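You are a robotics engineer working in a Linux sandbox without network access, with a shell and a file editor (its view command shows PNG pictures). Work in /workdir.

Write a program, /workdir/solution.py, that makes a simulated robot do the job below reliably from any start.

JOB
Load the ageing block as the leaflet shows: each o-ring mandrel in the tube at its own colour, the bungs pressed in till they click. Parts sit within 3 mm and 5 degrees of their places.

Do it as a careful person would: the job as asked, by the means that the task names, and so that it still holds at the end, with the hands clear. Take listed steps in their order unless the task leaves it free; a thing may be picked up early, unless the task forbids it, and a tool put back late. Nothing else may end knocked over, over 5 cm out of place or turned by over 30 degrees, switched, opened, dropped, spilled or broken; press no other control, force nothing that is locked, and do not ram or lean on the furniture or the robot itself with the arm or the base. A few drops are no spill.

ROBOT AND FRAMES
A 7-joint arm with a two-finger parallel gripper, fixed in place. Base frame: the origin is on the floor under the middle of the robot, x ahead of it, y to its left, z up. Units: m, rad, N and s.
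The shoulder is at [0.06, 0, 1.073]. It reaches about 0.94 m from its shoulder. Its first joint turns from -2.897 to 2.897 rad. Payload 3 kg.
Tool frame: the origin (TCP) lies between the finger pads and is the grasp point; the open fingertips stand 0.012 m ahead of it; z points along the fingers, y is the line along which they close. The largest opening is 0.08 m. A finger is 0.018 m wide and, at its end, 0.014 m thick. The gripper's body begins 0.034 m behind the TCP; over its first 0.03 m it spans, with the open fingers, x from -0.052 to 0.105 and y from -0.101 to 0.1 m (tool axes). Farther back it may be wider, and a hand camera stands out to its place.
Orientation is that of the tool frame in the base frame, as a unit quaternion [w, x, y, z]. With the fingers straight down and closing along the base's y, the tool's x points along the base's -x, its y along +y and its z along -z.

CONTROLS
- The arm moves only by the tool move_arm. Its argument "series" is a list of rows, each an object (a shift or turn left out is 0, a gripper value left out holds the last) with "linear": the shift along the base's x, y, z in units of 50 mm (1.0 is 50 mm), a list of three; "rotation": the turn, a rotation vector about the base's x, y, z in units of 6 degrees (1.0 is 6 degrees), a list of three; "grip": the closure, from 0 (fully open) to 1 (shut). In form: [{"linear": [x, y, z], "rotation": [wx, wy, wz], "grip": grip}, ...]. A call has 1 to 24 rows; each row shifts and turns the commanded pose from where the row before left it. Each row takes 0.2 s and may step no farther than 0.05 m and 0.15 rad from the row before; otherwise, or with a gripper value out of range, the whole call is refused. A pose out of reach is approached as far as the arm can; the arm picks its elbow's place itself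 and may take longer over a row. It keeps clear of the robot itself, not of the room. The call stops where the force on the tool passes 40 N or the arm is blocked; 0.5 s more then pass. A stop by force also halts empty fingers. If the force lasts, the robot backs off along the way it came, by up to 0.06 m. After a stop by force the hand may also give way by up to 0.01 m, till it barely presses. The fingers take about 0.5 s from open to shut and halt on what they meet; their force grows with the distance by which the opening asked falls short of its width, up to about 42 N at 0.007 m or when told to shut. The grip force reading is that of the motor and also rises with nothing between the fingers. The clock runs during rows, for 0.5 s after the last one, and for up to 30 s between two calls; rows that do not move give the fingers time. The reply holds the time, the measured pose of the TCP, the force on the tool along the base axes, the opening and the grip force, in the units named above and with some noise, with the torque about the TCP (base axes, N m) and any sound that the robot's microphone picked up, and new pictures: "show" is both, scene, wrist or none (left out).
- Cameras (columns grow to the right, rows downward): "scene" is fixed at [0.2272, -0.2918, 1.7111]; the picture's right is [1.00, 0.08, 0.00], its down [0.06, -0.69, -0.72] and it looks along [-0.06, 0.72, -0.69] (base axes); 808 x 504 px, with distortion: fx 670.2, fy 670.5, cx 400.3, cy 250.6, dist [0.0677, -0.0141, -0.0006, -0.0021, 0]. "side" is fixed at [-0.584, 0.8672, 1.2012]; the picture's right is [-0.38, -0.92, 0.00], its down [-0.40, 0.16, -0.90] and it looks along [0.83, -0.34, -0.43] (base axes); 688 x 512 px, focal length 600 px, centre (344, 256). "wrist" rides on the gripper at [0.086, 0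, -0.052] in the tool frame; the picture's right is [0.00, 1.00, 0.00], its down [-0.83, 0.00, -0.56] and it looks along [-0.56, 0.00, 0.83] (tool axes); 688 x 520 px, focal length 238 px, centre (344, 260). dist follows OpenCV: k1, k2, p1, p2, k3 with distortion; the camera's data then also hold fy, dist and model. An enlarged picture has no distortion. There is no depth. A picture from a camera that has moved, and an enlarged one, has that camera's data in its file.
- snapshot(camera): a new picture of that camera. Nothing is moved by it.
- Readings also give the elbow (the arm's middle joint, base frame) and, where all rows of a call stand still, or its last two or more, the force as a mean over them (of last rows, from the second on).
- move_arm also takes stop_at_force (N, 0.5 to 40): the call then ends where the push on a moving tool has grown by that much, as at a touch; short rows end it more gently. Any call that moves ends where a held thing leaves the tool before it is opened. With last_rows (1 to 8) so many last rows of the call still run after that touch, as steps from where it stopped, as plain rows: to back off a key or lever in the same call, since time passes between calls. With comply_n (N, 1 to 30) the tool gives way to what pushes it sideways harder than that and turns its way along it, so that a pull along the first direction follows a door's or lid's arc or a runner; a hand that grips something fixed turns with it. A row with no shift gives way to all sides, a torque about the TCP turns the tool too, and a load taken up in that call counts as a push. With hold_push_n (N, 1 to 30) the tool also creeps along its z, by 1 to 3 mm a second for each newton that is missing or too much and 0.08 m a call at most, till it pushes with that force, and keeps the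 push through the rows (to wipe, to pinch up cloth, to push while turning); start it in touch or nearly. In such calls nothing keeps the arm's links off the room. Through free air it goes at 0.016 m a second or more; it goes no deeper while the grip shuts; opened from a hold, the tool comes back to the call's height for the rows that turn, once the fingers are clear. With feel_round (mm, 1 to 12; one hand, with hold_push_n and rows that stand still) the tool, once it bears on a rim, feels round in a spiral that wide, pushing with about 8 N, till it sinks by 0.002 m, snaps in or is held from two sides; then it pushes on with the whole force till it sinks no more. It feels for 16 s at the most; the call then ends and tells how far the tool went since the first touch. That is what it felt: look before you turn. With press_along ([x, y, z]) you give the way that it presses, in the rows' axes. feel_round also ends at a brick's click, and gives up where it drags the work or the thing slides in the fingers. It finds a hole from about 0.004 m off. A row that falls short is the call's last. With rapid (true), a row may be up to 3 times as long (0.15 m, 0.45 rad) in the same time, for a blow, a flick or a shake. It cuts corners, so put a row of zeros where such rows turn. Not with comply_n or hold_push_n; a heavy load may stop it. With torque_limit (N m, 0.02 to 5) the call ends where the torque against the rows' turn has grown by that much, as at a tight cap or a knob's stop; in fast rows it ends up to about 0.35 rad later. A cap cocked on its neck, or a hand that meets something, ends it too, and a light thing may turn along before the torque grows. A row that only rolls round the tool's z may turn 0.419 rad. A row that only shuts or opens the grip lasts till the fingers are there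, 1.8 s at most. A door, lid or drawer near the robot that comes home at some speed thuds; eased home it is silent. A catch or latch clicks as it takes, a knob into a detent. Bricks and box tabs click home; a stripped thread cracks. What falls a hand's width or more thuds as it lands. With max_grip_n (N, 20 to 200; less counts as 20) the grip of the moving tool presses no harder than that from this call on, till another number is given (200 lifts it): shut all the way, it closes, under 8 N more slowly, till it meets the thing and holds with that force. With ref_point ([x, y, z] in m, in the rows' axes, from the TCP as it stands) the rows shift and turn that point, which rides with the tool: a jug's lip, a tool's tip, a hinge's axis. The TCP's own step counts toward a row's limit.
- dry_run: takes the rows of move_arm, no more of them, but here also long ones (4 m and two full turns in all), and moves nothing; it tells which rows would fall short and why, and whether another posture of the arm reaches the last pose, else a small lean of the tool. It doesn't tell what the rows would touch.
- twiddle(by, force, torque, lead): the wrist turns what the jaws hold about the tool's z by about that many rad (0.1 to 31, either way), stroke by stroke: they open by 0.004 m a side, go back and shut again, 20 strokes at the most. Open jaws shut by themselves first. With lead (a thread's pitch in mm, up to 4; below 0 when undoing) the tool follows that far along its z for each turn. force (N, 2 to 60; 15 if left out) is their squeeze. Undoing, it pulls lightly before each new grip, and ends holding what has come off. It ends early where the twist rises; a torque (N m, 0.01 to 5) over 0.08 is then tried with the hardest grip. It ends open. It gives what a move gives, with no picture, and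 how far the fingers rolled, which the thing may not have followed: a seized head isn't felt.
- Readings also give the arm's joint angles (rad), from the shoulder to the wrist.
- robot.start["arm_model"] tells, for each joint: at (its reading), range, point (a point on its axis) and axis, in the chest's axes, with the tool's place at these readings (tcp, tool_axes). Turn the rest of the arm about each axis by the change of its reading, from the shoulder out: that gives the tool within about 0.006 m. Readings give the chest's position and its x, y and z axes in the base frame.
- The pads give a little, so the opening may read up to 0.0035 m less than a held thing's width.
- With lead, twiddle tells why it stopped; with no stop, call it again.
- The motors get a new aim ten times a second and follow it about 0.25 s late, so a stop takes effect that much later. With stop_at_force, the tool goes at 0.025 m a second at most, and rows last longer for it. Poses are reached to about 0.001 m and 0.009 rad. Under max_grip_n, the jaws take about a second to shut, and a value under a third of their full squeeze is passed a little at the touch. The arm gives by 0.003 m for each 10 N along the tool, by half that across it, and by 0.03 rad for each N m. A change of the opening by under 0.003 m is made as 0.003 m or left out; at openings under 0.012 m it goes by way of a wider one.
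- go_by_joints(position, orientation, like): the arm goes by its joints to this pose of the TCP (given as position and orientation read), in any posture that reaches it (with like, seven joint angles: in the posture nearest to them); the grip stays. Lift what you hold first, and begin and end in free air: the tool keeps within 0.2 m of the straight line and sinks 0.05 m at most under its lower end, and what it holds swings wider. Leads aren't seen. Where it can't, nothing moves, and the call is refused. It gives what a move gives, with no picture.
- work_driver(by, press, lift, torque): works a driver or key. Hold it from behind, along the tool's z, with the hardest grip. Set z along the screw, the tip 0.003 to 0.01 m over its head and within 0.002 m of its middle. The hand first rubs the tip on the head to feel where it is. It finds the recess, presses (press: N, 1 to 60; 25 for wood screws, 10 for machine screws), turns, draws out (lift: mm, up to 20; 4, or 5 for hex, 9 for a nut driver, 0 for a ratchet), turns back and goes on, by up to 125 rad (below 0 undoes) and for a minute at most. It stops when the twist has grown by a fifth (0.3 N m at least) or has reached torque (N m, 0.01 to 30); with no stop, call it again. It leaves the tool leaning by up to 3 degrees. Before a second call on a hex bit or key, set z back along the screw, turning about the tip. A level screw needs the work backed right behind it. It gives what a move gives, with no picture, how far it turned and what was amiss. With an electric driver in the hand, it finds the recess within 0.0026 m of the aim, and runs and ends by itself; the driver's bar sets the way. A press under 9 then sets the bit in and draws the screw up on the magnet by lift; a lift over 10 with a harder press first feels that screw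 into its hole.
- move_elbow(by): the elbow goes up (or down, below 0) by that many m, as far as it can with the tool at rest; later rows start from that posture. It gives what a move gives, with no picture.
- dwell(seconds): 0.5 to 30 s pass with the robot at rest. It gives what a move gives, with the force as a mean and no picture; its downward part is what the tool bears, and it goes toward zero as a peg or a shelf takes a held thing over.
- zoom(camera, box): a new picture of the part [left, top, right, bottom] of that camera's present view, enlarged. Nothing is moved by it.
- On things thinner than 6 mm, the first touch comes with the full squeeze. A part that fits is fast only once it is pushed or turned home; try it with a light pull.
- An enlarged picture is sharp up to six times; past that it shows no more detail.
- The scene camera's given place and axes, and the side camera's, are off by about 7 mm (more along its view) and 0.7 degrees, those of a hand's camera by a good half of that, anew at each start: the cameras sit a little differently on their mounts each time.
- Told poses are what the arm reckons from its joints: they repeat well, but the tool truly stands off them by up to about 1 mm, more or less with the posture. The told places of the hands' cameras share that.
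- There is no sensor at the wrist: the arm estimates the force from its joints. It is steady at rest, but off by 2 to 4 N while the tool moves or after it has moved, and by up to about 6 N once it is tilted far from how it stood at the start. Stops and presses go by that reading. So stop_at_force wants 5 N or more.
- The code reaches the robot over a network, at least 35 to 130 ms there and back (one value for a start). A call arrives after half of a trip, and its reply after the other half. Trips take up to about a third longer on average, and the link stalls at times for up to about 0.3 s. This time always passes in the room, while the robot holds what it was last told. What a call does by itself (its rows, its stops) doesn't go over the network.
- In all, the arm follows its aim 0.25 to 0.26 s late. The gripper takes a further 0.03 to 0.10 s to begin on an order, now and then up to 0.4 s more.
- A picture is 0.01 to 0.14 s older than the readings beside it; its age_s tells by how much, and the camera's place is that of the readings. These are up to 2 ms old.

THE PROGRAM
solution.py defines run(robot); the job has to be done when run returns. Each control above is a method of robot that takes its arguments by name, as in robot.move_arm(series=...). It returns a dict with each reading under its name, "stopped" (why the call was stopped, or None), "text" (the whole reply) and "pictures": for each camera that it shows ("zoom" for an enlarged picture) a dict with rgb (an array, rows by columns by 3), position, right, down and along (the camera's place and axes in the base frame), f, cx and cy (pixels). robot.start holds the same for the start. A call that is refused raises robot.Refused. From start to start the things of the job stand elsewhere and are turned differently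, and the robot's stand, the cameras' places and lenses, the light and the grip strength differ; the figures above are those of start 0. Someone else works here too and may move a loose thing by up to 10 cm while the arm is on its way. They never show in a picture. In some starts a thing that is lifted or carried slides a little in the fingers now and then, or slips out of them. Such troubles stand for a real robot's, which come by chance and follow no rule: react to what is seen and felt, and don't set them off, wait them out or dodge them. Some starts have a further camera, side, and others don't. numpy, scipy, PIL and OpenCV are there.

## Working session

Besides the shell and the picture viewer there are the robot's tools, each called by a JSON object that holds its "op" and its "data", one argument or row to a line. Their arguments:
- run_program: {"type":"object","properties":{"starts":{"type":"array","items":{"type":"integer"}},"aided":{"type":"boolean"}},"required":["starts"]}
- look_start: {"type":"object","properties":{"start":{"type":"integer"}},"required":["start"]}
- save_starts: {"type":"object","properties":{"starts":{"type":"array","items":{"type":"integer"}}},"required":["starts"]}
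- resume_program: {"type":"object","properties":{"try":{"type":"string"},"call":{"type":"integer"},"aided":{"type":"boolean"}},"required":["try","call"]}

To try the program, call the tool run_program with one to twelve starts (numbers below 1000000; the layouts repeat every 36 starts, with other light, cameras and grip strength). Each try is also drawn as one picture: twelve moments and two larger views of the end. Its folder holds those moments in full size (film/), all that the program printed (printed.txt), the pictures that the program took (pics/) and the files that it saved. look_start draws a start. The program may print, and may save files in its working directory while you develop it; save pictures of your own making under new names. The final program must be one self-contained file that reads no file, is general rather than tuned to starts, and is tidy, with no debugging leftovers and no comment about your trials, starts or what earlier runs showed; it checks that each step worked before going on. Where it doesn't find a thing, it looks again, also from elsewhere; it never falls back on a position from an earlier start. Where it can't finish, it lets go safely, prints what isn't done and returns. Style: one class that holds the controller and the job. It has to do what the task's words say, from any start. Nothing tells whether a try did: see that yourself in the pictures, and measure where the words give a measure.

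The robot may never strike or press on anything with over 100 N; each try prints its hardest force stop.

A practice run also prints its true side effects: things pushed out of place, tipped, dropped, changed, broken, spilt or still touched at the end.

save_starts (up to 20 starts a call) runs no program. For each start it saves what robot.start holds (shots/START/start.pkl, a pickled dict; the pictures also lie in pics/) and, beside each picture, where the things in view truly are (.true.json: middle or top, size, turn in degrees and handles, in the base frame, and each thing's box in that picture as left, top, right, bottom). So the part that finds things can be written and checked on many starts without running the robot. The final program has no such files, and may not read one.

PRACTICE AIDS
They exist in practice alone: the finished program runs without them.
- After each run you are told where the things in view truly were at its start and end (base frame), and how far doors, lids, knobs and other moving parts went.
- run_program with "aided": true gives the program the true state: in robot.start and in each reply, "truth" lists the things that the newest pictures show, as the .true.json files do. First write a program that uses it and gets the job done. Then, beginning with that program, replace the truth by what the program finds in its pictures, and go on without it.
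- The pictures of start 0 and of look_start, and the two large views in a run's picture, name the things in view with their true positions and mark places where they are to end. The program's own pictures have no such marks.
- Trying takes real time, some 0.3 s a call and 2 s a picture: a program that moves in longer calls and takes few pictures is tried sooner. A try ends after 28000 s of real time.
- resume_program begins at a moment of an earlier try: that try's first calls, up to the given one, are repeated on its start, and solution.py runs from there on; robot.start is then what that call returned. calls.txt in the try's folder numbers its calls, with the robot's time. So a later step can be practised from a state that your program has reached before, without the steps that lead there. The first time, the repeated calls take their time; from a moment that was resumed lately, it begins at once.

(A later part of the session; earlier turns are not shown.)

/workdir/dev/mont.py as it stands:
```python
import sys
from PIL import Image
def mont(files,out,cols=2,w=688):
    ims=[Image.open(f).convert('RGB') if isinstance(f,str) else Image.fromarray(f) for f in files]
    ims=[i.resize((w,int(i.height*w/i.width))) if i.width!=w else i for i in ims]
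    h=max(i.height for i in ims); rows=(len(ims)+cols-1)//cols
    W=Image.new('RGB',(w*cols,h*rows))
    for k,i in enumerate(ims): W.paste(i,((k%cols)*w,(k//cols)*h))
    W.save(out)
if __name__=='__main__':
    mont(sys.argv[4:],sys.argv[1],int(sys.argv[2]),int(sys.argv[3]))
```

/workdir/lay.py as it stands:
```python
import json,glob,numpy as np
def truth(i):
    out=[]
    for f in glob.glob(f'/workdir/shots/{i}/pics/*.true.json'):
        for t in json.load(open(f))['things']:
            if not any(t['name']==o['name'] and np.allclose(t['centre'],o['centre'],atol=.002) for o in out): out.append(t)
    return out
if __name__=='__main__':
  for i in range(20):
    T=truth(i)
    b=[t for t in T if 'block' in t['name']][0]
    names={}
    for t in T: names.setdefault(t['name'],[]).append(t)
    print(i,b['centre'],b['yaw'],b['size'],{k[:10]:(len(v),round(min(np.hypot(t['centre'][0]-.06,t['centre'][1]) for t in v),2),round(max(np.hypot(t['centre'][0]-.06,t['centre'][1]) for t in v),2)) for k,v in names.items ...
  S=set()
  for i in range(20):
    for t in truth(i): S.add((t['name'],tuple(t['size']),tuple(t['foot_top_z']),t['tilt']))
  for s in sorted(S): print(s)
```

```bash
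cd /workdir && cat mk.sh && cat dev/lib.py | head -150
```

```text
#!/bin/bash
cd /workdir
python3 - "$@" <<'P'
import glob, sys
final = sys.argv[1:] == ['final']
files = [f for f in sorted(glob.glob('src/*.py')) if final or '90_run' not in f] + ([] if final else ['dev/wrap.py'] + sys.argv[1:])
texts = [open(f).read().strip('\n') for f in files]
open('solution.py', 'w').write('\n\n\n'.join(texts) + '\n')
P
python3 -m pyflakes solution.py 2>/dev/null; python3 -c "import ast;ast.parse(open('solution.py').read())"; wc -l solution.py
import glob,sys,pickle
sys.path.insert(0,'/workdir'); sys.path.insert(0,'/workdir/dev')
for _f in sorted(glob.glob('/workdir/src/*.py')): exec(compile(open(_f).read(),_f,'exec'))
from mont import mont
from lay import truth
np.set_printoptions(precision=3,suppress=True,linewidth=160)
def lview(l,mount=np.zeros(6),opening=.08):
    return hand_view(l[3],make_pose(l[1],l[2]),opening,mount)
def rgb_of(view): return np.clip(np.exp(view.log)-12+.5,0,255).astype(np.uint8)
def draw(img,view,pts,col=(255,0,255),r=1):
    for u in project(view,np.asarray(pts).reshape(-1,3)):
        if np.abs(u).max()<5000: cv2.circle(img,(int(round(u[0]*16)),int(round(u[1]*16))),int(r*16),col,-1,cv2.LINE_AA,4)
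    return img
SETS=[37,2,3,4,5,6,7,11,12,13]
def load(s): return pickle.load(open(f'/workdir/runs/008_start{s}/log.pkl','rb'))
def kind_of(t): return {'ageing tube':'tube','o-ring mandrel':'mandrel','vent pipe':'pipe','bored bung':'bung'}.get(t['name'])
def truth_parts(T):
    out=[];k=0
    for t in T:
        if not kind_of(t): continue
        p=make_part(kind_of(t),make_pose([*t['centre'][:2],t['foot_top_z'][0]]))
        if p.kind=='mandrel': p.colour=STATIONS[k]; k+=1
        out.append(p)
    return out
def overlay(view,part,pose,**k):
    img=rgb_of(view); e=visible_edges(view,part,pose,**k); P=apply(pose,e.points); t=e.tint.any(1)
    draw(img,view,P[t],(255,0,255),1.3); draw(img,view,P[~t],(255,255,0),1.3); return img
import json,os,re
def picfile(run,call):
    d=f'/workdir/runs/{run}'
    calls=[int(l.split()[0][1:]) for l in open(d+'/texts.txt') if re.match(r'#\d+ (snapshot|zoom)',l)]
    files=[f for f in sorted(glob.glob(d+'/pics/*.png'),key=lambda f:int(os.path.basename(f).split('_')[0])) if not os.path.basename(f).startswith('000')]
    return files[len(files)-len(calls):][calls.index(call)]
def runlog(run): return pickle.load(open(f'/workdir/runs/{run}/log.pkl','rb'))
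def runview(run,call,log=None):
    log=log or runlog(run); f=picfile(run,call)
    v=[l for l in log if l[0]=='view' and l[1]==call][0]
    mounts=[l[4] for l in log if l[0].startswith('fit_') and l[4].any()]
    pic=json.load(open(f[:-3]+'json')); pic['rgb']=cv2.imread(f)[:,:,::-1]
    view=hand_view(pic,v[2],v[3],mounts[-1] if mounts else np.zeros(6)); view.call=call
    return view
def mkjob(state):
    job=BlockLoader.__new__(BlockLoader); vars(job).update(pickle.loads(pickle.dumps(state))); vars(job).setdefault('beyond_reach',[]); vars(job).setdefault('elbow',np.zeros(3)); job.can_reach=lambda poses: True; job.holders={{"rack":"tube","stand":"pipe"}.get(k,k):v for k,v in job.holders.items()}
    return job
def falls(run):
    C=pickle.load(open(f'/workdir/runs/{run}/falls.pkl','rb'))
    for c in C:
        c['run']=run
        c['views']=[Record(**{k:v for k,v in d.items() if k!='png'},slopes={},log=np.log(cv2.imdecode(np.frombuffer(d['png'],np.uint8),1).astype(np.float32)+12)) for d in c['views']]
    return C
def finalview(run,call,mount,opening):
    import fpics
    f=fpics.pics(run)[call]; pic=json.load(open(f[:-3]+'json')); pic['rgb']=cv2.imread(f)[:,:,::-1]
    cam=np.array([[0,1,0],[-0.829,0,-0.559],[-0.559,0,0.829]]); ax=np.array([pic['right'],pic['down'],pic['along']])
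    cam=CAMAX[0] if CAMAX else cam
    R=Rotation.from_matrix(ax.T@cam).as_matrix(); tool=make_pose(np.array(pic['position'])-R@CAMERA_MOUNT,R)
    v=hand_view(pic,tool,opening,mount); v.call=call; return v
CAMAX=[]
```

```bash
cd /workdir && sed -n 1,420p src/60_ctrl.py
```

```text
class BlockLoader:
    """Drives the arm and does the job. A step that goes wrong raises RuntimeError and is tried anew."""

    def __init__(self, robot):
        self.robot = robot
        self.snapped = False
        self.note(robot.start)
        self.camera_axes = make_view(robot.start["pictures"]["wrist"]).axes @ self.tool[:3, :3]
        self.mount = np.zeros(6)
        self.bench, self.bench_colour = USUAL_BENCH_HEIGHT, None
        self.block = self.leaflet = None
        self.holders, self.parts, self.bench_spots = {}, [], None
        self.held = self.grip = self.lost_at = None
        self.leads, self.dead_ends, self.doubted, self.beyond_reach = [], [], [], []
        self.clicked = set()

    # Moving

    def note(self, reply):
        """Takes over the readings of a reply."""
        w, x, y, z = reply["orientation"]
        self.tool = make_pose(reply["position"], Rotation.from_quat([x, y, z, w]).as_matrix())
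        self.opening, self.joints, self.elbow = reply["grip_width"], reply["joint angles"], np.array(reply["elbow"])
        self.snapped |= any(sound in str(reply.get("heard")) for sound in ("snap", "click"))
        return reply

    def follow(self, poses, opening=None, from_row=0, **options):
        """Takes the tool through the poses; returns why it was stopped, if it was."""
        rows = rows_along(self.tool, poses)
        if opening is not None:
            rows[from_row]["grip"] = max(0.0, 1 - opening / FULL_OPENING)
        for first in range(0, len(rows), 24):
            stopped = self.note(self.robot.move_arm(series=rows[first: first + 24], **options))["stopped"]
            if self.held and ("left the tool" in str(stopped) or self.opening < 0.5 * KINDS[self.held.kind].width):
                kind, self.held, self.lost_at = self.held.kind, None, self.tool[:3, 3]
                raise RuntimeError(f"the {kind} slipped out of the fingers")
            if stopped:
                return stopped
        return None

    def glide(self, poses, opening=None, from_row=0):
        """Moves through free air and comes to rest. High up, an arm that is blocked by its own body stretches out."""
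        stopped = self.follow(poses + poses[-1:] * 2, opening, from_row)
        if "near the robot" in str(stopped) and self.tool[2, 3] > self.bench + 0.2:
            outward = make_pose(heading(bearing(self.tool[:3, 3])) * 50 * MM)
            self.follow(line(self.tool, outward @ self.tool, 10 * MM), stop_at_force=8)
        if stopped:
            raise RuntimeError(stopped)

    def settle(self, goal):
        """Goes straight to a nearby pose, and corrects what the arm falls short by."""
        for _ in range(3):
            self.glide(line(self.tool, goal, 10 * MM))
            if np.linalg.norm((self.tool - goal)[:2, 3]) < 0.6 * MM:
                break
        if np.linalg.norm((self.tool - goal)[:3, 3]) > 6 * MM:
            raise RuntimeError("the arm fell short")

    def rise(self, height):
        self.glide(line(self.tool, raised(self.tool, height), 12 * MM))

    def lower(self, depth, step):
        """Goes straight down till the tool touches something; returns whether it did."""
        return bool(self.follow(line(self.tool, raised(self.tool, -depth), step), stop_at_force=8))

    def lean_on(self, force):
        """Pushes straight down with a force for a moment, giving way to what pushes sideways."""
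        self.follow([self.tool] * 6, hold_push_n=force, comply_n=2, press_along=[0, 0, -1])

    def push(self, forces, further=0.0):
        """Pushes with one force after the other, and then some way further, till something clicks; then eases off."""
        for force in forces:
            if not self.snapped:
                self.lean_on(force)
        if further and not self.snapped:
            self.follow(line(self.tool, raised(self.tool, -further), 1 * MM) + [raised(self.tool, -further)] * 2)
        self.lean_on(5)
        self.rise(2.5 * MM)

    def set_fingers(self, opening):
        """Opens or shuts the fingers, a second time if a stop by force has halted them."""
        if self.follow([self.tool], opening):
            self.follow([self.tool], opening)

    def obstacles(self, without=()):
        """Points on everything that is known to stand on the bench."""
        groups = [np.zeros((0, 3))]
        if self.leaflet:
            groups += [box_points(self.leaflet, 15 * MM, 5 * MM), box_points(block_box(self.block), 9 * MM)]
        groups += [box_points(holder, 9 * MM, 1 * MM) for holder in self.holders.values()]
        groups += [apply(part.pose, hull_points(part.kind)) for part in self.parts
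                   if not any(part is other for other in without)]
        return np.concatenate(groups)

    def travel(self, goal, opening=None):
        """Goes up, across at the least height at which the way is clear, and down to the goal."""
        obstacles, opening = self.obstacles(), None if self.held else opening

        def is_clear(tool):
            boxes = [hand_box(tool, max(self.opening, opening or 0))]
            boxes += [part_box(self.held.kind, tool @ self.grip)] if self.held else []
            return all(min(clearance(box, obstacles), height_over(box, self.bench)) > 12 * MM for box in boxes)

        for height in max(self.tool[2, 3], goal[2, 3]) + np.arange(0, 0.4, 0.015):
            start, end = (raised(pose, height - pose[2, 3]) for pose in (self.tool, goal))
            if all(map(is_clear, arc(start, end, 10 * MM))):
                break
        rise = line(self.tool, start, 25 * MM) + [start]
        self.glide(rise + arc(start, end, ROW_SHIFT) + [end] + line(end, goal, 25 * MM), opening, len(rise))
        if abs(self.joints[2]) > 0.35 and abs(self.joints[1]) > 0.2:
            self.note(self.robot.move_elbow(by=0.1))

    def clear_mast(self):
        """Takes an arm that is hooked behind its stand's mast round that, over the shoulder and to the front."""
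        forearm = unit((self.tool[:3, 3] - self.elbow) * [1, 1, 0])
        if self.tool[1, 3] > MAST[1] and np.cross(forearm, MAST - self.elbow)[2] < 70 * MM:
            for point in ROUND_THE_MAST:
                self.glide(line(self.tool, make_pose(point, self.tool[:3, :3]), 30 * MM))
            self.note(self.robot.go_by_joints(**IN_FRONT))

    def can_reach(self, poses):
        """Whether the arm can go to these poses, one after the other."""
        way = []
        for start, goal in zip([self.tool] + poses, poses):
            way += arc(start, goal, 0.15)[::-1][::6][::-1]
        return "every row is in reach" in self.robot.dry_run(series=rows_along(self.tool, way)[:24])["text"]

    # Looking

    def view_of(self, picture):
        view = hand_view(picture, self.tool, self.opening, self.mount)
        if self.held and self.held.kind != "tube":
            view.screens = [part_box(self.held.kind, self.tool @ self.grip)]
        return view

    def look(self):
        return self.view_of(self.robot.snapshot(camera="wrist")["pictures"]["wrist"])

    def zoom(self, middle, radius):
        """An enlarged picture of what lies within a radius of a point."""
        picture = self.robot.start["pictures"]["wrist"]
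        local = self.camera_axes @ (apply(np.linalg.inv(self.tool), middle) - CAMERA_MOUNT - self.mount[:3])
        size, scale = np.array(picture["rgb"].shape[1::-1]), picture["f"] / max(local[2], 0.02)
        half = min(scale * radius, size[1] / 2)
        pixel = np.clip([picture["cx"], picture["cy"]] + scale * local[:2], half, size - half)
        reply = self.robot.zoom(camera="wrist", box=[int(round(edge)) for edge in (*pixel - half, *pixel + half)])
        return self.view_of(reply["pictures"]["zoom"])

    def go_over(self, angle, radius):
        """Takes the hand high over the bench, to a bearing and distance from the shoulder."""
        position = SHOULDER * [1, 1, 0] + heading(angle) * np.clip(radius, 0.34, 0.74) + UP * (self.bench + OVERHEAD)
        self.travel(facing(position), FULL_OPENING)

    def look_from(self, angle, radius):
        self.go_over(angle, radius)
        return self.look()

    def circle(self, point):
        """Takes the camera round a point over the block, close by; yields at each stop."""
        obstacles = self.obstacles()
        for turn in np.array([0, 65, -65]) * DEG:
            goals = [facing(point + UP * height, turn, lean * DEG) for height in (0.11, 0.15, 0.2) for lean in (5, 25)]
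            goal = next((goal for goal in goals if pose_cost(goal, FULL_OPENING, obstacles, self.bench) < np.inf), None)
            if goal is not None:
                self.travel(goal, FULL_OPENING)
                yield

    def find_block(self, use_hints):
        """Looks where the fixed cameras suggest the block, then all round the robot, till enough views agree on it."""
        top = self.bench + BLOCK_SIZE[2]
        hints = [spot_block(make_view(picture), top) for picture in self.robot.start["pictures"].values()]
        finds = sorted((hint for hint in hints if use_hints and hint[0] > 0.4), key=lambda hint: -hint[0])
        places = [polar(pose[:3, 3]) for _, pose in finds]
        places += [(angle * DEG, 0.55) for angle in (20, 50, 80, 0, -25, -55, -85)]
        for place in places:
            likeness, pose = spot_block(self.look_from(*place), top)
            if likeness > 0.2:
                finds.append((likeness, pose))
                if sum(share for share, other in finds if np.linalg.norm((pose - other)[:3, 3]) < 50 * MM
                       and pose[:3, 0] @ other[:3, 0] > np.cos(15 * DEG)) > 0.65:
                    self.block = pose
                    return
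        raise RuntimeError("the block is nowhere to be seen")

    def tour(self, swing):
        """Views of the bench from a near and a far arc."""
        angle, radius = polar(self.block[:3, 3])
        near, far = np.clip(radius - 0.2, 0.36, 0.44), radius + 0.03
        side = 1 if bearing(self.tool[:3, 3]) > angle else -1
        return [self.look_from(angle + side * share * swing, distance)
                for distance, share in ((near, 1), (near, 0), (near, -1), (far, -0.8), (far, 0), (far, 0.8))]

    def calibrate_camera(self, wide_views):
        """Measures the block from several sides, and with that how the camera sits on the hand.

        Wide views, which have the block off their middle, tell how the camera is rolled.
        """
        middle, outward = self.block[:3, 3], heading(bearing(self.block[:3, 3]))
        close_views = []
        for turn, lean, back, height in ((0, 0, 30, 170), (70, 0, 50, 150), (0, 25, 80, 150), (-70, 0, 50, 150),
                                         (0, -15, 30, 140)):
            goal = facing(middle - outward * back * MM + UP * height * MM, turn * DEG, lean * DEG)
            if pose_cost(goal, FULL_OPENING, self.obstacles(), self.bench) < np.inf:
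                self.travel(goal)
                close_views.append(self.zoom(middle, 0.105))
        close, wide = (block_sightings(views, self.block) for views in (close_views, wide_views))
        if len(close) < 3:
            raise RuntimeError("the block can't be measured")
        views, poses = zip(*close, *wide)
        mount, block = calibrate(views, poses)
        supports = [edge_support(view, unhidden(view, block_edges(), block), block[None], 0.25 * MM) for view in views]
        if np.min(supports) < 0.5:
            raise RuntimeError("the views of the block don't agree")
        self.mount, self.block, self.bench = mount, block, block[2, 3] - BLOCK_SIZE[2]

    def loaded(self, kind=None, station=None):
        return [part for part in self.parts if part.station is not None
                and kind in (None, part.kind) and station in (None, part.station)]

    def solids(self):
        return [block_box(self.block), *self.holders.values()]

    def block_bounds(self):
        """A box round the block with all that is in it."""
        return block_box(self.block, max([top_of(part)[2] - self.block[2, 3] for part in self.loaded()], default=0.0))

    def fit_loaded_block(self, view, pose, reach):
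        """The block's pose near a given one, from what the parts in it leave to be seen."""
        move = pose @ np.linalg.inv(self.block)
        screens = [part_box(part.kind, move @ part.pose) for part in self.loaded() if part.kind != "tube"]
        view = Record(**{**vars(view), "screens": view.screens + screens})
        return fit_block(view, pose, reach, [station for station in range(4) if not self.loaded("tube", station)])

    def measure_block(self, view):
        """Follows the block, with what is in it, if it has been moved; returns whether the view shows it."""
        pose, support = self.fit_loaded_block(view, self.block, 4 * MM)
        if support < 0.55:
            likeness, spotted = spot_block(view, self.block[2, 3])
            if likeness > 0.2:
                pose, support = self.fit_loaded_block(view, spotted, 10 * MM)
        if support < 0.55:
            return False
        for part in self.loaded():
            part.pose = pose @ np.linalg.inv(self.block) @ part.pose
        self.block = pose
        return True

    def read_bench(self, views):
        """Finds the leaflet, the holders and the standing parts in the views; notes leads to the other parts."""
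        views = sorted(views, key=lambda view: np.linalg.norm(view.eye - self.block[:3, 3]))
        further = (self.look() for _ in self.circle(self.block[:3, 3] + UP * 0.06))
        if not any(map(self.measure_block, itertools.chain(views, further))):
            raise RuntimeError("the block is no longer to be seen")
        self.leaflet = spot_leaflet(views, self.bench_colour, self.block)
        screens = [self.block_bounds(), self.leaflet]
        chart = make_chart(views, self.bench_colour, self.block[:3, 3], 0.6, self.bench, screens)
        loose, self.parts = [part for part in self.parts if part.station is None], self.loaded()
        self.find_holders(chart)
        standing = [part for sort in self.missing() for part in self.spot_upright(chart, *sort)]
        standing += [confirm_part(views, part, 3 * MM) for part in loose if tilt_of(part.pose) > 10 * DEG]
        self.adopt(part for part in standing
                   if part.score > SURE[part.kind].afar and not self.is_dead_end(middle_of(part)))
        fallen = [part for sort in self.missing() for part in spot_fallen(chart, *sort, self.is_free)]
        self.leads = sorted(standing + fallen, key=lambda part: -part.score / SURE[part.kind].close)

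    def find_holders(self, chart):
        former, self.holders = self.holders, {}

        def may_stand(point):
            return self.is_in_area(point) and all(box_distance(box, point) > 25 * MM for box in self.holders.values())

        for kind in HOLDERS:
            holder = spot_holder(chart, kind, former.get(kind), may_stand) or former.get(kind)
            if holder:
                self.holders[kind] = holder

    def search(self, attempt):
        """Looks closely where a part was lost, at the best leads and round about, till no part is missing.

        Each attempt takes the next few places of a grid that spreads from there over the work area.
        """
        leads = (middle_of(lead) for lead in self.leads if (lead.kind, lead.colour) in self.missing()
                 and self.is_free(middle_of(lead)) and not self.is_dead_end(middle_of(lead)))
        middle = self.block[:3, 3] if self.lost_at is None else self.lost_at
        steps = lattice(*[span(1.0, SEARCH_PITCH)] * 2) @ heading(np.array([0, 60]) * DEG)
        grid = [middle + step for step in sorted(steps, key=np.linalg.norm)[1:] if self.is_in_area(middle + step)]
        around = grid[6 * (attempt - 1): 6 * attempt] or grid[: 6 * bool(attempt)]
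        for place in itertools.chain([middle], itertools.islice(leads, 3), around, [self.block[:3, 3]]):
            if not self.missing():
                break
            self.dead_ends = [other for other in self.dead_ends if np.linalg.norm((other - place)[:2]) > 50 * MM]
            if not self.inspect(np.array([*place[:2], self.bench])):
                self.dead_ends.append(place)

    def is_dead_end(self, point):
        return any(np.linalg.norm((point - other)[:2]) < 25 * MM for other in self.dead_ends)

    def inspect(self, point):
        """Looks for missing parts in enlarged pictures of the bench round a point; returns whether it found one."""
        views, count, (angle, radius) = [], len(self.parts), polar(point)
        for aside, ahead in ((0.0, 0.06), (0.16, -0.04), (0.0, -0.14), (-0.16, -0.04)):
            self.go_over(angle + aside / radius, radius + ahead)
            views.append(self.zoom(point + UP * 20 * MM, 0.115))
            views[-1].screens += self.solids()
        for sort in self.missing():
            self.adopt(part for part in self.spot_closely(views, point, *sort) if part.score > SURE[part.kind].found)
        return len(self.parts) > count

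    def spot_closely(self, views, point, kind, colour):
        """The parts of a sort that close views suggest: upright, lying, leaning, on things or rims, or stuck askew."""
        spot_lying = scan_lying if kind == "pipe" else spot_fallen
        chart = make_chart(views, self.bench_colour, point, 0.12, self.bench, [self.leaflet, self.block_bounds()])
        parts = self.spot_upright(chart, kind, colour) + spot_lying(chart, kind, colour, self.is_free)
        lying = sorted((part for part in parts if is_lying(part.pose)), key=lambda part: -part.score)
        for box in self.solids():
            for part in [part for part in lying if box_distance(box, middle_of(part)) < KINDS[kind].length / 2][:4:2]:
                parts += leaning(views, part, self.bench)
        for box in self.solids() + [block_box(self.block, KINDS[kind].entry - 4 * MM)] * (kind != "tube"):
            if box_distance(box, point) < 0.12:
                chart = make_chart(views, self.bench_colour, point, 0.12, apply(box.pose, box.high)[2], [self.leaflet])
                parts += spot_lying(chart, kind, colour, lambda cell: box_distance(box, cell) < 1 * MM)
                parts += [part for part in spot_standing(chart, kind, colour)
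                          if box_distance(box, part.pose[:3, 3]) < 1 * MM]
        parts = sorted((part for part in parts if self.is_free(middle_of(part))), key=lambda part: -part.score)[:12]
        for part in parts:
            fit_in_space(views, part, self.floor_of(part), standing=not is_lying(part.pose))
        if KINDS[kind].askew and kind in self.holders:
            parts += [spot_askew(views, kind, hole)
                      for hole in apply(self.holders[kind].pose, holder_holes(kind, HOLDER_HEIGHT))
                      if np.linalg.norm(hole - point) < 0.11 and self.is_free(hole + UP * 10 * MM)]
        return parts

    def missing(self):
        """The sorts, each a kind and a colour, of which not all parts are known and at hand."""
        at_hand = [part for part in self.parts if not is_among(middle_of(part), self.beyond_reach, 15 * MM)]
        known = [(part.kind, part.colour) for part in at_hand + [self.held] * bool(self.held)]
        sorts = [(kind, colour) for kind in KINDS for colour in (STATIONS if kind == "mandrel" else [None])]
        return [sort for sort in sorts if known.count(sort) < (1 if sort[1] else 4)]

    def spot_upright(self, chart, kind, colour):
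        """The upright parts of a sort that a chart's views suggest. A pipe stands nowhere but in its holder."""
        parts = []
        if kind != "pipe":
            parts += [part for part in spot_standing(chart, kind, colour) if not self.floor_of(part)]
        if kind in self.holders:
            feet = apply(self.holders[kind].pose, holder_holes(kind, HOLDERS[kind].floor))
            parts += [confirm_part(chart.views, make_part(kind, make_pose(foot)), 4.5 * MM, self.bench + HOLDER_HEIGHT)
                      for foot in feet]
        return parts

    def is_in_area(self, point):
        """Whether a point lies on the part of the bench where the work is; nothing is known of the room beyond."""
        spots, margin = (self.block[None, :3, 3], 0.5) if self.bench_spots is None else (self.bench_spots, 0.2)
        return np.linalg.norm((spots - point)[:, :2], axis=1).min() < margin

    def is_free(self, point):
        """Whether a point is in the work area, and no known thing is there."""
        return (self.is_in_area(point) and stretch(facing(point)) < WRIST_REACH + 0.17
                and all(box_distance(box, point) > 2 * MM for box in (*self.solids(), self.leaflet))
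                and all(box_distance(part_box(part.kind, part.pose), point).min() > 3 * MM for part in self.parts))

    def adopt(self, candidates):
        """Adds the best of the candidates to the known parts, as long as such parts are missing."""
        for part in sorted(candidates, key=lambda part: -part.score):
            if (part.kind, part.colour) in self.missing() and self.is_free(middle_of(part)):
                self.parts.append(part)

    def forget(self, part):
        self.parts = [other for other in self.parts if other is not part]

    def floor_of(self, part):
        """The height up to which a part is hidden in its holder; zero outside one."""
        holder = self.holders.get(part.kind)
        inside = holder and tilt_of(part.pose) < 10 * DEG and box_distance(holder, axis_point(part, 5 * MM)) < 1 * MM
        return self.bench + HOLDER_HEIGHT if inside else 0.0

    def get_bearings(self, attempt):
        """Finds the block, calibrates the camera on it and maps the bench."""
        self.clear_mast()
        self.find_block(use_hints=attempt < 2)
        views = self.tour((30 + 8 * attempt) * DEG)
        self.bench_colour = bench_colour(views, self.block)
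        self.leaflet = spot_leaflet(views, self.bench_colour, self.block)
        self.calibrate_camera(views)
        for view in views:
            aim_view(view, self.mount)
        self.read_bench(views)
        self.search(0)
        feet = np.array([[*pose[:2, 3], self.bench] for pose in [self.block] + [part.pose for part in self.parts]])
        self.bench_spots = (feet[:, None] + feet).reshape(-1, 3) / 2

    def check_bench(self, view):
        """Raises where the view shows bare bench in the place of a known thing, once for each place."""
        bare = shade_map(view, self.bench_colour, "bench") * open_pixels(view, [self.block_bounds(), self.leaflet])
        middle = lattice(*[[-10 * MM, 10 * MM]] * 2, [HOLDER_HEIGHT])
        things = [(f"{kind} holder", apply(box.pose, middle)) for kind, box in self.holders.items()]
        things += [(part.kind, core_points(part)) for part in self.parts
                   if part.station is None and part.kind != "pipe"]
        for name, points in things:
            if (np.linalg.norm(points[0] - view.eye) < 0.4 and sample(bare, project(view, points)).mean() > 0.6
                    and not is_among(points[0], self.doubted, 10 * MM)):
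                self.doubted.append(points[0])
                raise RuntimeError(f"a {name} isn't where it was")

    def measure(self, part, reach, share):
        """Measures a part from close by; returns whether it has at least that share of its usual edge support."""
        view = self.zoom(middle_of(part), KINDS[part.kind].length / 2 + 20 * MM)
        if part.station is None:
            view.screens = self.solids()
            pose, support = fit_resting(view, part, reach, self.floor_of(part), 0.7 * MM)
        else:
            pose, support = fit_seated(view, part, self.block, 0.9 * MM)
        if support < share * SURE[part.kind].close:
            return False
        part.pose = pose
        return True

    def zoom_on_seat(self, kind, station):
        return self.zoom(self.seat(kind, station) + UP * (KINDS[kind].length - 20 * MM), 45 * MM)
```

```bash
cd /workdir && sed -n 420,820p src/60_ctrl.py
```

```text
    def is_seated(self, view, kind, station):
        """Whether a view shows a part in its place; if so it is taken as loaded.

        A bung counts as soon as it stands in the tube's mouth, but is home only once it has clicked.
        """
        model, proud = KINDS[kind], 6 * MM * (kind == "bung" and station not in self.clicked)
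        part = make_part(kind, make_pose(self.seat(kind, station) + UP * proud), colour_for(kind, station))
        pose, support = fit_seated(view, part, self.block, 2 * MM + proud)
        offset = (pose - part.pose)[:3, 3]
        if support < SURE[kind].seated or np.hypot(*offset[:2]) > 6 * MM or abs(offset[2]) > 3 * MM + proud:
            return False
        part.pose = make_pose([*apply(pose, UP * model.length)[:2], (pose if proud else part.pose)[2, 3]])
        part.station, part.home = station, not proud
        self.parts.append(part)
        return True

    def is_at_station(self, kind, station):
        """Looks from several sides whether a part is in a station, be it askew; if so it is taken as loaded."""
        views = []
        for part in self.loaded(kind, station):
            self.forget(part)
        for _ in self.circle(self.seat("bung", station)):
            self.measure_block(self.look())
            views.append(self.zoom_on_seat(kind, station))
            if self.is_seated(views[-1], kind, station):
                return True
        if not KINDS[kind].askew:
            return False
        part = spot_askew(views, kind, self.opening_for(kind, station))
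        if part.score > SURE[kind].found and not self.is_dead_end(middle_of(part)):
            part.station = station
            self.parts.append(part)
        return bool(self.loaded(kind, station))

    # Planning

    def seat(self, kind, station):
        """Where a part's foot belongs."""
        return apply(self.block, [STATION_X[station], HOLE_Y, KINDS[kind].seat])

    def opening_for(self, kind, station):
        """The middle of the rim that a part's foot has to pass."""
        return apply(self.block, [STATION_X[station], HOLE_Y, KINDS[kind].entry])

    def release_pose(self, kind, station, grip, yaw):
        """The tool's pose when it lets go: at the seat, or as near as the fingers may come to the tube."""
        tool = make_pose(self.seat(kind, station), UP * yaw) @ np.linalg.inv(grip)
        if kind == "mandrel":
            rim = self.block[2, 3] + KINDS[kind].entry
            tool = raised(tool, 2.5 * MM - height_over(tip_box(tool, KINDS[kind].width), rim))
        return tool

    def placings(self, kind, station, grip):
        """The tool's poses for setting a part in, with their costs, cheapest first. A bung wants room to twist."""
        obstacles = self.obstacles(self.loaded(station=station))
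        tools = [self.release_pose(kind, station, grip, yaw) for yaw in np.arange(0, 360, 10) * DEG]
        costs = np.array([pose_cost(tool, KINDS[kind].width + RELEASE_GAP, obstacles, self.bench)
                          + (tool[:3, 1] @ self.block[:3, 1]) ** 4 for tool in tools])
        if kind == "bung":
            room = sum(np.cumprod([np.roll(costs, side * step) < np.inf for step in range(1, 10)], axis=0).sum(0)
                       for side in (-1, 1))
            costs += np.maximum(10 - room, 0)
        return cheapest(zip(costs, tools))

    def parkings(self, kind, grip, obstacles):
        """The tool's poses for putting a part down on open bench, best of all upright, and its poses after that."""
        model, options, spots = KINDS[kind], [], self.bench_spots
        opening, low = model.width + GRASP_GAP, obstacles[obstacles[:, 2] < self.bench + 0.1]
        room = np.array([np.linalg.norm((low - spot)[:, :2], axis=1).min() - abs(polar(spot)[1] - 0.48) / 4
                         for spot in spots])
        for _ in range(3):
            spot = spots[room.argmax()]
            room[np.linalg.norm(spots - spot, axis=1) < 50 * MM] = -1
            for tilt, side, yaw in itertools.product((*model.rights, 90, 105), (-1, 1), np.arange(0, 360, 20) * DEG):
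                pose = rest_pose(kind, spot, side * tilt * DEG, yaw)
                tool = pose @ np.linalg.inv(grip)
                fall = max(0.0, 3 * MM - height_over(hand_box(tool, model.width), self.bench))
                if fall > (4 if tilt < 90 else 15) * MM or clearance(part_box(kind, pose), obstacles) < 10 * MM:
                    continue
                cost = pose_cost(raised(tool, fall), opening, obstacles, self.bench) + tilt / 10 + fall * 200
                rest = rest_pose(kind, spot, side * model.falls[0] * DEG * (tilt >= 90), yaw)
                if tilt >= 90 and cost < np.inf:
                    cost += 5 + min(pose_cost(regrasp, opening, obstacles, self.bench)
                                    for regrasp in grasps(make_part(kind, rest), -45 * DEG, self.bench)
                                    if regrasp[:3, 2] @ rest[:3, 2] < 0)
                options.append((cost, raised(tool, fall), rest))
        return cheapest(options)

    def choose_grasp(self, kind, station):
        """The part to take next for a station, the tool's pose in that part's frame, and the fingers' opening.

        One that is in the station but not home comes first.
        A fallen part that can't go straight to the station is taken so that it can be put down better.
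        """
        sort = (kind, colour_for(kind, station))
        loose = [part for part in self.parts if (part.kind, part.colour) == sort and part.station is None]
        candidates = self.loaded(kind, station) or loose
        if not candidates:
            raise RuntimeError(f"no {kind} is to be seen")
        for goal, tight in ((station, False), (None, False), (None, True)):
            options = []
            for lean, least_to_come in zip(LEANS, [*16 * (1 - np.cos(LEANS[1:])), np.inf]):
                options = cheapest(options + self.grasp_options(candidates, lean, goal, tight))
                best = [option for option in options if option[0] < least_to_come]
                for _, part, tool, opening, release in best[:3] + best[3:60:4]:
                    if self.can_reach([raised(tool, 0.05), tool, raised(release, 0.08), release]):
                        return part, np.linalg.inv(part.pose) @ tool, opening
                options = options[len(best):]
        self.beyond_reach += [middle_of(part) for part in candidates]
        raise RuntimeError(f"no {kind} can be reached")

    def grasp_options(self, candidates, lean, station, tight):
        """Grasps with this lean that lead to the station or, without one, to the bench.

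        Each has its cost, the part, the tool's pose, the fingers' opening and the pose for letting go.
        """
        options, ends = [], {}
        for part in candidates:
            obstacles, itself = self.obstacles([part]), apply(part.pose, hull_points(part.kind))
            fitting = []
            for tool in grasps(part, lean, self.bench, tight):
                opening = width_between(tool, itself) + (TIGHT_GAP if tight else GRASP_GAP)
                alone = part.station is not None or clearance(jaw_box(tool, opening), obstacles) > 0
                if alone and clearance(hand_box(tool, FULL_OPENING), itself) > 3 * MM:
                    fitting.append((pose_cost(tool, opening, obstacles, self.bench), tool, opening))
            for cost, tool, opening in cheapest(fitting)[: 3 if station is None else None]:
                grip = between_pads(np.linalg.inv(tool) @ part.pose)
                key = tuple(grip.round(2).flat)
                if key not in ends:
                    ends[key] = (self.parkings(part.kind, grip, obstacles) if station is None
                                 else self.placings(part.kind, station, grip))
                options += [(cost + end[0], part, tool, opening, end[1]) for end in ends[key][:1]]
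        return options

    # Handling

    def pick(self, part, hold, opening):
        """Takes a part with the tool at the pose `hold` in the part's frame, coming with the fingers that far open."""
        model = KINDS[part.kind]

        def grasp():
            return off_floor(part.pose @ hold, self.bench)

        top = apply(part.pose, hull_points(part.kind))[:, 2].max()
        above = 28 * MM - height_over(tip_box(grasp(), model.width), top)
        self.travel(raised(grasp(), above), opening)
        self.check_bench(self.look())
        if not self.measure(part, 8 * MM, 0.85 if is_lying(part.pose) or part.station is not None else 1.0):
            self.lost_at = middle_of(part)
            self.dead_ends.append(self.lost_at)
            raise RuntimeError(f"the {part.kind} isn't where it was")
        self.settle(raised(grasp(), above - 20 * MM))
        if self.lower(self.tool[2, 3] - grasp()[2, 3], 5 * MM) and self.tool[2, 3] > grasp()[2, 3] + 2 * MM:
            raise RuntimeError(f"the fingers met something on the way to the {part.kind}")
        self.settle(grasp())
        if self.measure(part, 3 * MM, 0.8) and np.linalg.norm((self.tool - grasp())[:2, 3]) > 1.2 * MM:
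            self.settle(grasp())
        grip = np.linalg.inv(self.tool) @ part.pose
        self.set_fingers(0.0)
        if not 0.65 * model.width < self.opening < max(2 * model.radius + 2 * MM, opening - 3 * MM):
            self.set_fingers(opening)
            raise RuntimeError(f"the fingers didn't close on the {part.kind}")
        self.forget(part)
        part.station = None
        self.held, self.grip, self.snapped = part, between_pads(grip), False

    def put_down(self):
        """Puts the held part back where it stood or, if it was picked up lying, down on open bench."""
        part, model = self.held, KINDS[self.held.kind]
        for _ in range(3):
            back = [(part.pose @ np.linalg.inv(self.grip), part.pose)]
            others = [option[1:] for option in self.parkings(part.kind, self.grip, self.obstacles())[:20]]
            stood = tilt_of(part.pose) < 5 * DEG and part.pose[2, 3] < self.bench + 10 * MM
            options = back + others if stood else others + back
            reached = (option for option in options if self.can_reach([raised(option[0], 0.05), option[0]]))
            release, rest = next(reached, back[0])
            pose = release @ self.grip
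            self.travel(raised(release, 40 * MM))
            self.sight(self.tool[:3, 3])
            if np.abs(release @ self.grip - pose)[:3, 2].max() < 8 * DEG:
                break
        release = pose @ np.linalg.inv(self.grip)
        release = raised(release, max(0.0, 2 * MM - height_over(hand_box(release, model.width), self.bench)))
        self.settle(raised(release, 25 * MM))
        self.lower(25 * MM, 2.5 * MM)
        self.held, part.pose = None, rest
        self.set_fingers(self.opening + GRASP_GAP)
        self.parts.append(part)
        self.rise(model.length + 30 * MM)

    def fetch(self, kind, station):
        """Gets a part into the fingers so that it can be set into the station."""
        for _ in range(4):
            self.pick(*self.choose_grasp(kind, station))
            if kind == "bung" and np.linalg.norm(self.over_seat(station)) < 20 * MM and not self.is_in(station):
                self.draw_out(station)
            if self.placings(kind, station, self.grip):
                return
            self.put_down()
        raise RuntimeError(f"the {kind} can't be held so that it goes in")

    def sight(self, point):
        """Measures how the part sits in the fingers, in a picture that also shows a point; returns that view."""
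        ends = np.vstack([apply(self.tool @ self.grip, [[0, 0, 0], UP * KINDS[self.held.kind].length]), point])
        middle = (ends.min(0) + ends.max(0)) / 2
        view = self.zoom(middle, np.linalg.norm(ends - middle, axis=1).max() + 20 * MM)
        screens, view.screens = view.screens, []
        pose, self.held.score = follow_grip(view, self.held, self.grip)
        self.grip = np.linalg.inv(self.tool) @ pose
        view.screens = [part_box(self.held.kind, self.tool @ self.grip) for _ in screens]
        return view

    def find_entry(self, station):
        """The middle of the opening that the held part goes into, or None where that isn't in its place."""
        kind = self.held.kind
        entry = self.opening_for(kind, station)
        view = self.sight(entry)
        if kind == "tube":
            pose, support = self.fit_loaded_block(view, self.block, 3 * MM)
            found, sure = apply(pose, [STATION_X[station], HOLE_Y, 0]), 0.5
        else:
            under = self.loaded("bung" if kind == "pipe" else "tube", station)[0]
            pose, support = fit_seated(view, under, self.block)
            found, sure = apply(pose, UP * KINDS[under.kind].length), SURE[under.kind].seated
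        return found if support > sure and np.linalg.norm((found - entry)[:2]) < 4.5 * MM else None

    def approach(self, station):
        """Carries the held part over its station; returns the middle of the opening that it goes into."""
        kind, model = self.held.kind, KINDS[self.held.kind]
        for attempt in range(4):
            tools = [tool for _, tool in self.placings(kind, station, self.grip)]
            release = next((tool for tool in tools[3 * attempt // 2:] or tools if self.can_reach([tool])), None)
            if release is None:
                raise RuntimeError(f"there is no room for the hand at the {STATIONS[station]} station")
            planned = (release @ self.grip)[:3, 3]
            self.travel(raised(release, self.block[2, 3] + model.entry + 28 * MM - planned[2]))
            self.measure_block(self.look())
            if np.linalg.norm((self.seat(kind, station) - planned)[:2]) < 5 * MM:
                entry = self.find_entry(station)
                if entry is not None and tilt_of(release @ self.grip) < ASKEW:
                    return entry
        raise RuntimeError(f"the {STATIONS[station]} station isn't where it was")

    def over_seat(self, station):
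        """Where the held part's foot is, from its seat."""
        return (self.tool @ self.grip)[:3, 3] - self.seat(self.held.kind, station)

    def is_in(self, station, depth=1.8 * MM):
        """Whether the held part is upright, with its foot that deep in the opening that it goes into."""
        model, offset = KINDS[self.held.kind], self.over_seat(station)
        return (np.hypot(*offset[:2]) < 8 * MM and offset[2] < model.entry - model.seat - depth
                and tilt_of(self.tool @ self.grip) < ASKEW)

    def insert(self, station):
        """Lowers the held part into its station, trying a little aside where it catches on the rim."""
        kind, entry = self.held.kind, self.approach(station)
        for nudge in NUDGES:
            self.glide(line(self.tool, plumb(self.tool, self.grip, entry + UP * 7 * MM), 10 * MM))
            self.sight(entry)
            yaw = yaw_of(self.tool @ self.grip)
            self.settle(plumb(self.tool, self.grip, apply(make_pose(entry, UP * yaw), [*nudge, 5 * MM])))
            release = self.release_pose(kind, station, self.grip, yaw)[2, 3]
            self.lower(self.tool[2, 3] - release + {"mandrel": 0.0, "bung": -TWIST_HEIGHT}.get(kind, 3 * MM), 2.5 * MM)
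            if kind == "bung" and not self.is_in(station):
                self.push([8])
            if self.is_in(station) if kind == "bung" else self.tool[2, 3] - release < 3 * MM:
                return
            self.rise(max(entry[2] + 7 * MM - (self.tool @ self.grip)[2, 3], 5 * MM))
        raise RuntimeError(f"the {kind} won't go in")

    def press(self, station):
        """Twists the held bung in the tube's mouth and pushes it, with a new grip each time, till it clicks."""
        start, obstacles = raised(self.tool, -self.over_seat(station)[2]), self.obstacles(self.loaded(station=station))
        opening = KINDS["bung"].width + RELEASE_GAP

        def twisted(angle, height=0.0):
            return raised(shifted(start, (start @ self.grip)[:3, 3], turn_about(UP, angle)[None])[0], height)

        def room(side):
            fits = [pose_cost(twisted(side * angle), opening, obstacles, self.bench) < np.inf
                    for angle in np.arange(5 * DEG, TWIST + 1 * DEG, 5 * DEG)]
            angle = side * np.cumprod(fits).sum() * 5 * DEG
            while abs(angle) > 10 * DEG and not self.can_reach([twisted(angle)]):
                angle *= 0.7
            return angle

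        def turn(begin, end, height):
            angles = np.linspace(begin, end, int(abs(end - begin) / ROW_TURN) + 2)
            self.glide([twisted(angle, height) for angle in angles])

        back, forth = sorted((room(-1), room(1)), key=abs)
        back = np.clip(back, forth - TWIST, forth + TWIST)
        for count, (forces, further) in enumerate(PUSHES):
            if self.snapped:
                return
            if count:
                self.set_fingers(opening)
                turn(forth, back, self.over_seat(station)[2])
                self.set_fingers(0.0)
            turn(back if count else 0.0, forth, TWIST_HEIGHT)
            self.push(forces, further)
            if not self.snapped:
                self.check_upright(station)

    def check_upright(self, station):
        """Draws the held bung out of the tube again if the push has tipped it, or has left it on the rim."""
        grip = self.grip
        self.sight(self.tool[:3, 3])
        if self.held.score < 0.3 or not self.is_in(station, 3.5 * MM):
            self.draw_out(station)
            raise RuntimeError("the bung tipped in the tube's mouth")
        self.grip = grip

    def draw_out(self, station):
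        """Lifts the held bung off a tube. It is righted first, since it would jam and take the tube along."""
        goal = plumb(self.tool, self.grip, (self.tool @ self.grip)[:3, 3] + UP * 6 * MM)
        if pose_cost(goal, self.opening, self.obstacles(self.loaded(station=station)), self.bench) < np.inf:
            self.glide(line(self.tool, goal, 2 * MM))
        self.rise(20 * MM)

    def let_go(self, station):
        """Opens the fingers, draws them off and checks that the part sits in its place."""
        kind, self.held = self.held.kind, None
        if kind == "bung" and self.snapped:
            self.clicked.add(station)
        self.set_fingers(KINDS[kind].width + RELEASE_GAP)
        top = self.block[2, 3] + max(KINDS[kind].entry, KINDS[kind].seat + KINDS[kind].length)
        self.rise(top + 45 * MM - self.tool[2, 3])
        if not self.is_seated(self.zoom_on_seat(kind, station), kind, station):
            raise RuntimeError(f"the {kind} isn't seen in its place")

    # The job

    def is_done(self, kind, station):
        return any(part.home for part in self.loaded(kind, station))

    def recover(self, kind, station, attempt):
        """After a setback: looks into the station and maps the bench anew, every other time with an empty hand.

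        Where searching goes on in vain, the best leads are once taken on trust; picking checks them from close by.
        """
        if self.held and (self.is_in(station) or attempt % 2 == 0):
            self.free_hand(attempt, station)
        if not self.held and self.is_at_station(kind, station):
            return
        self.read_bench(self.tour((24 + 6 * (attempt % 3)) * DEG))
        self.search(attempt)
        if attempt == 3:
            self.adopt(lead for lead in self.leads if lead.score > 0.8 * SURE[lead.kind].afar)

    def load(self, attempt, kind, station):
        """Sets one part into a station."""
        if attempt:
            self.recover(kind, station, attempt)
        if self.is_done(kind, station):
            return
        if not self.held:
            self.fetch(kind, station)
        if kind != "bung" or not self.is_in(station):
            self.insert(station)
        if kind == "bung":
            self.press(station)
        self.let_go(station)
        if not self.is_done(kind, station):
            raise RuntimeError("the bung didn't click")

    def free_hand(self, attempt, station):
        if self.held and self.is_in(station):
            self.let_go(station)
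        elif self.held:
            self.put_down()

    def withdraw(self, attempt):
        self.go_over(bearing(self.tool[:3, 3]), 0.45 - 0.05 * attempt)

    def persist(self, tries, step, *arguments):
        """Tries a step, which is told the attempt's number, till it works; returns whether it did."""
        for attempt in range(tries):
            try:
                step(attempt, *arguments)
                return True
            except (RuntimeError, ValueError, self.robot.Refused) as trouble:
                print(f"Setback: {trouble}.")
        return False

    def do_job(self):
        """Works through the leaflet's steps; a station whose step can't be done is left as it is from then on."""
        undone = {}
        if self.persist(5, self.get_bearings):
            for kind, station in itertools.product(KINDS, range(4)):
                if station not in undone and (self.held or not self.persist(7, self.load, kind, station)):
                    undone[station] = kind
                    self.persist(3, self.free_hand, station)
        else:
            undone = dict.fromkeys(range(4), "tube")
        self.persist(3, self.withdraw)
        for station, kind in undone.items():
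            print(f"Not done: the {STATIONS[station]} station, from its {kind} on.")
```

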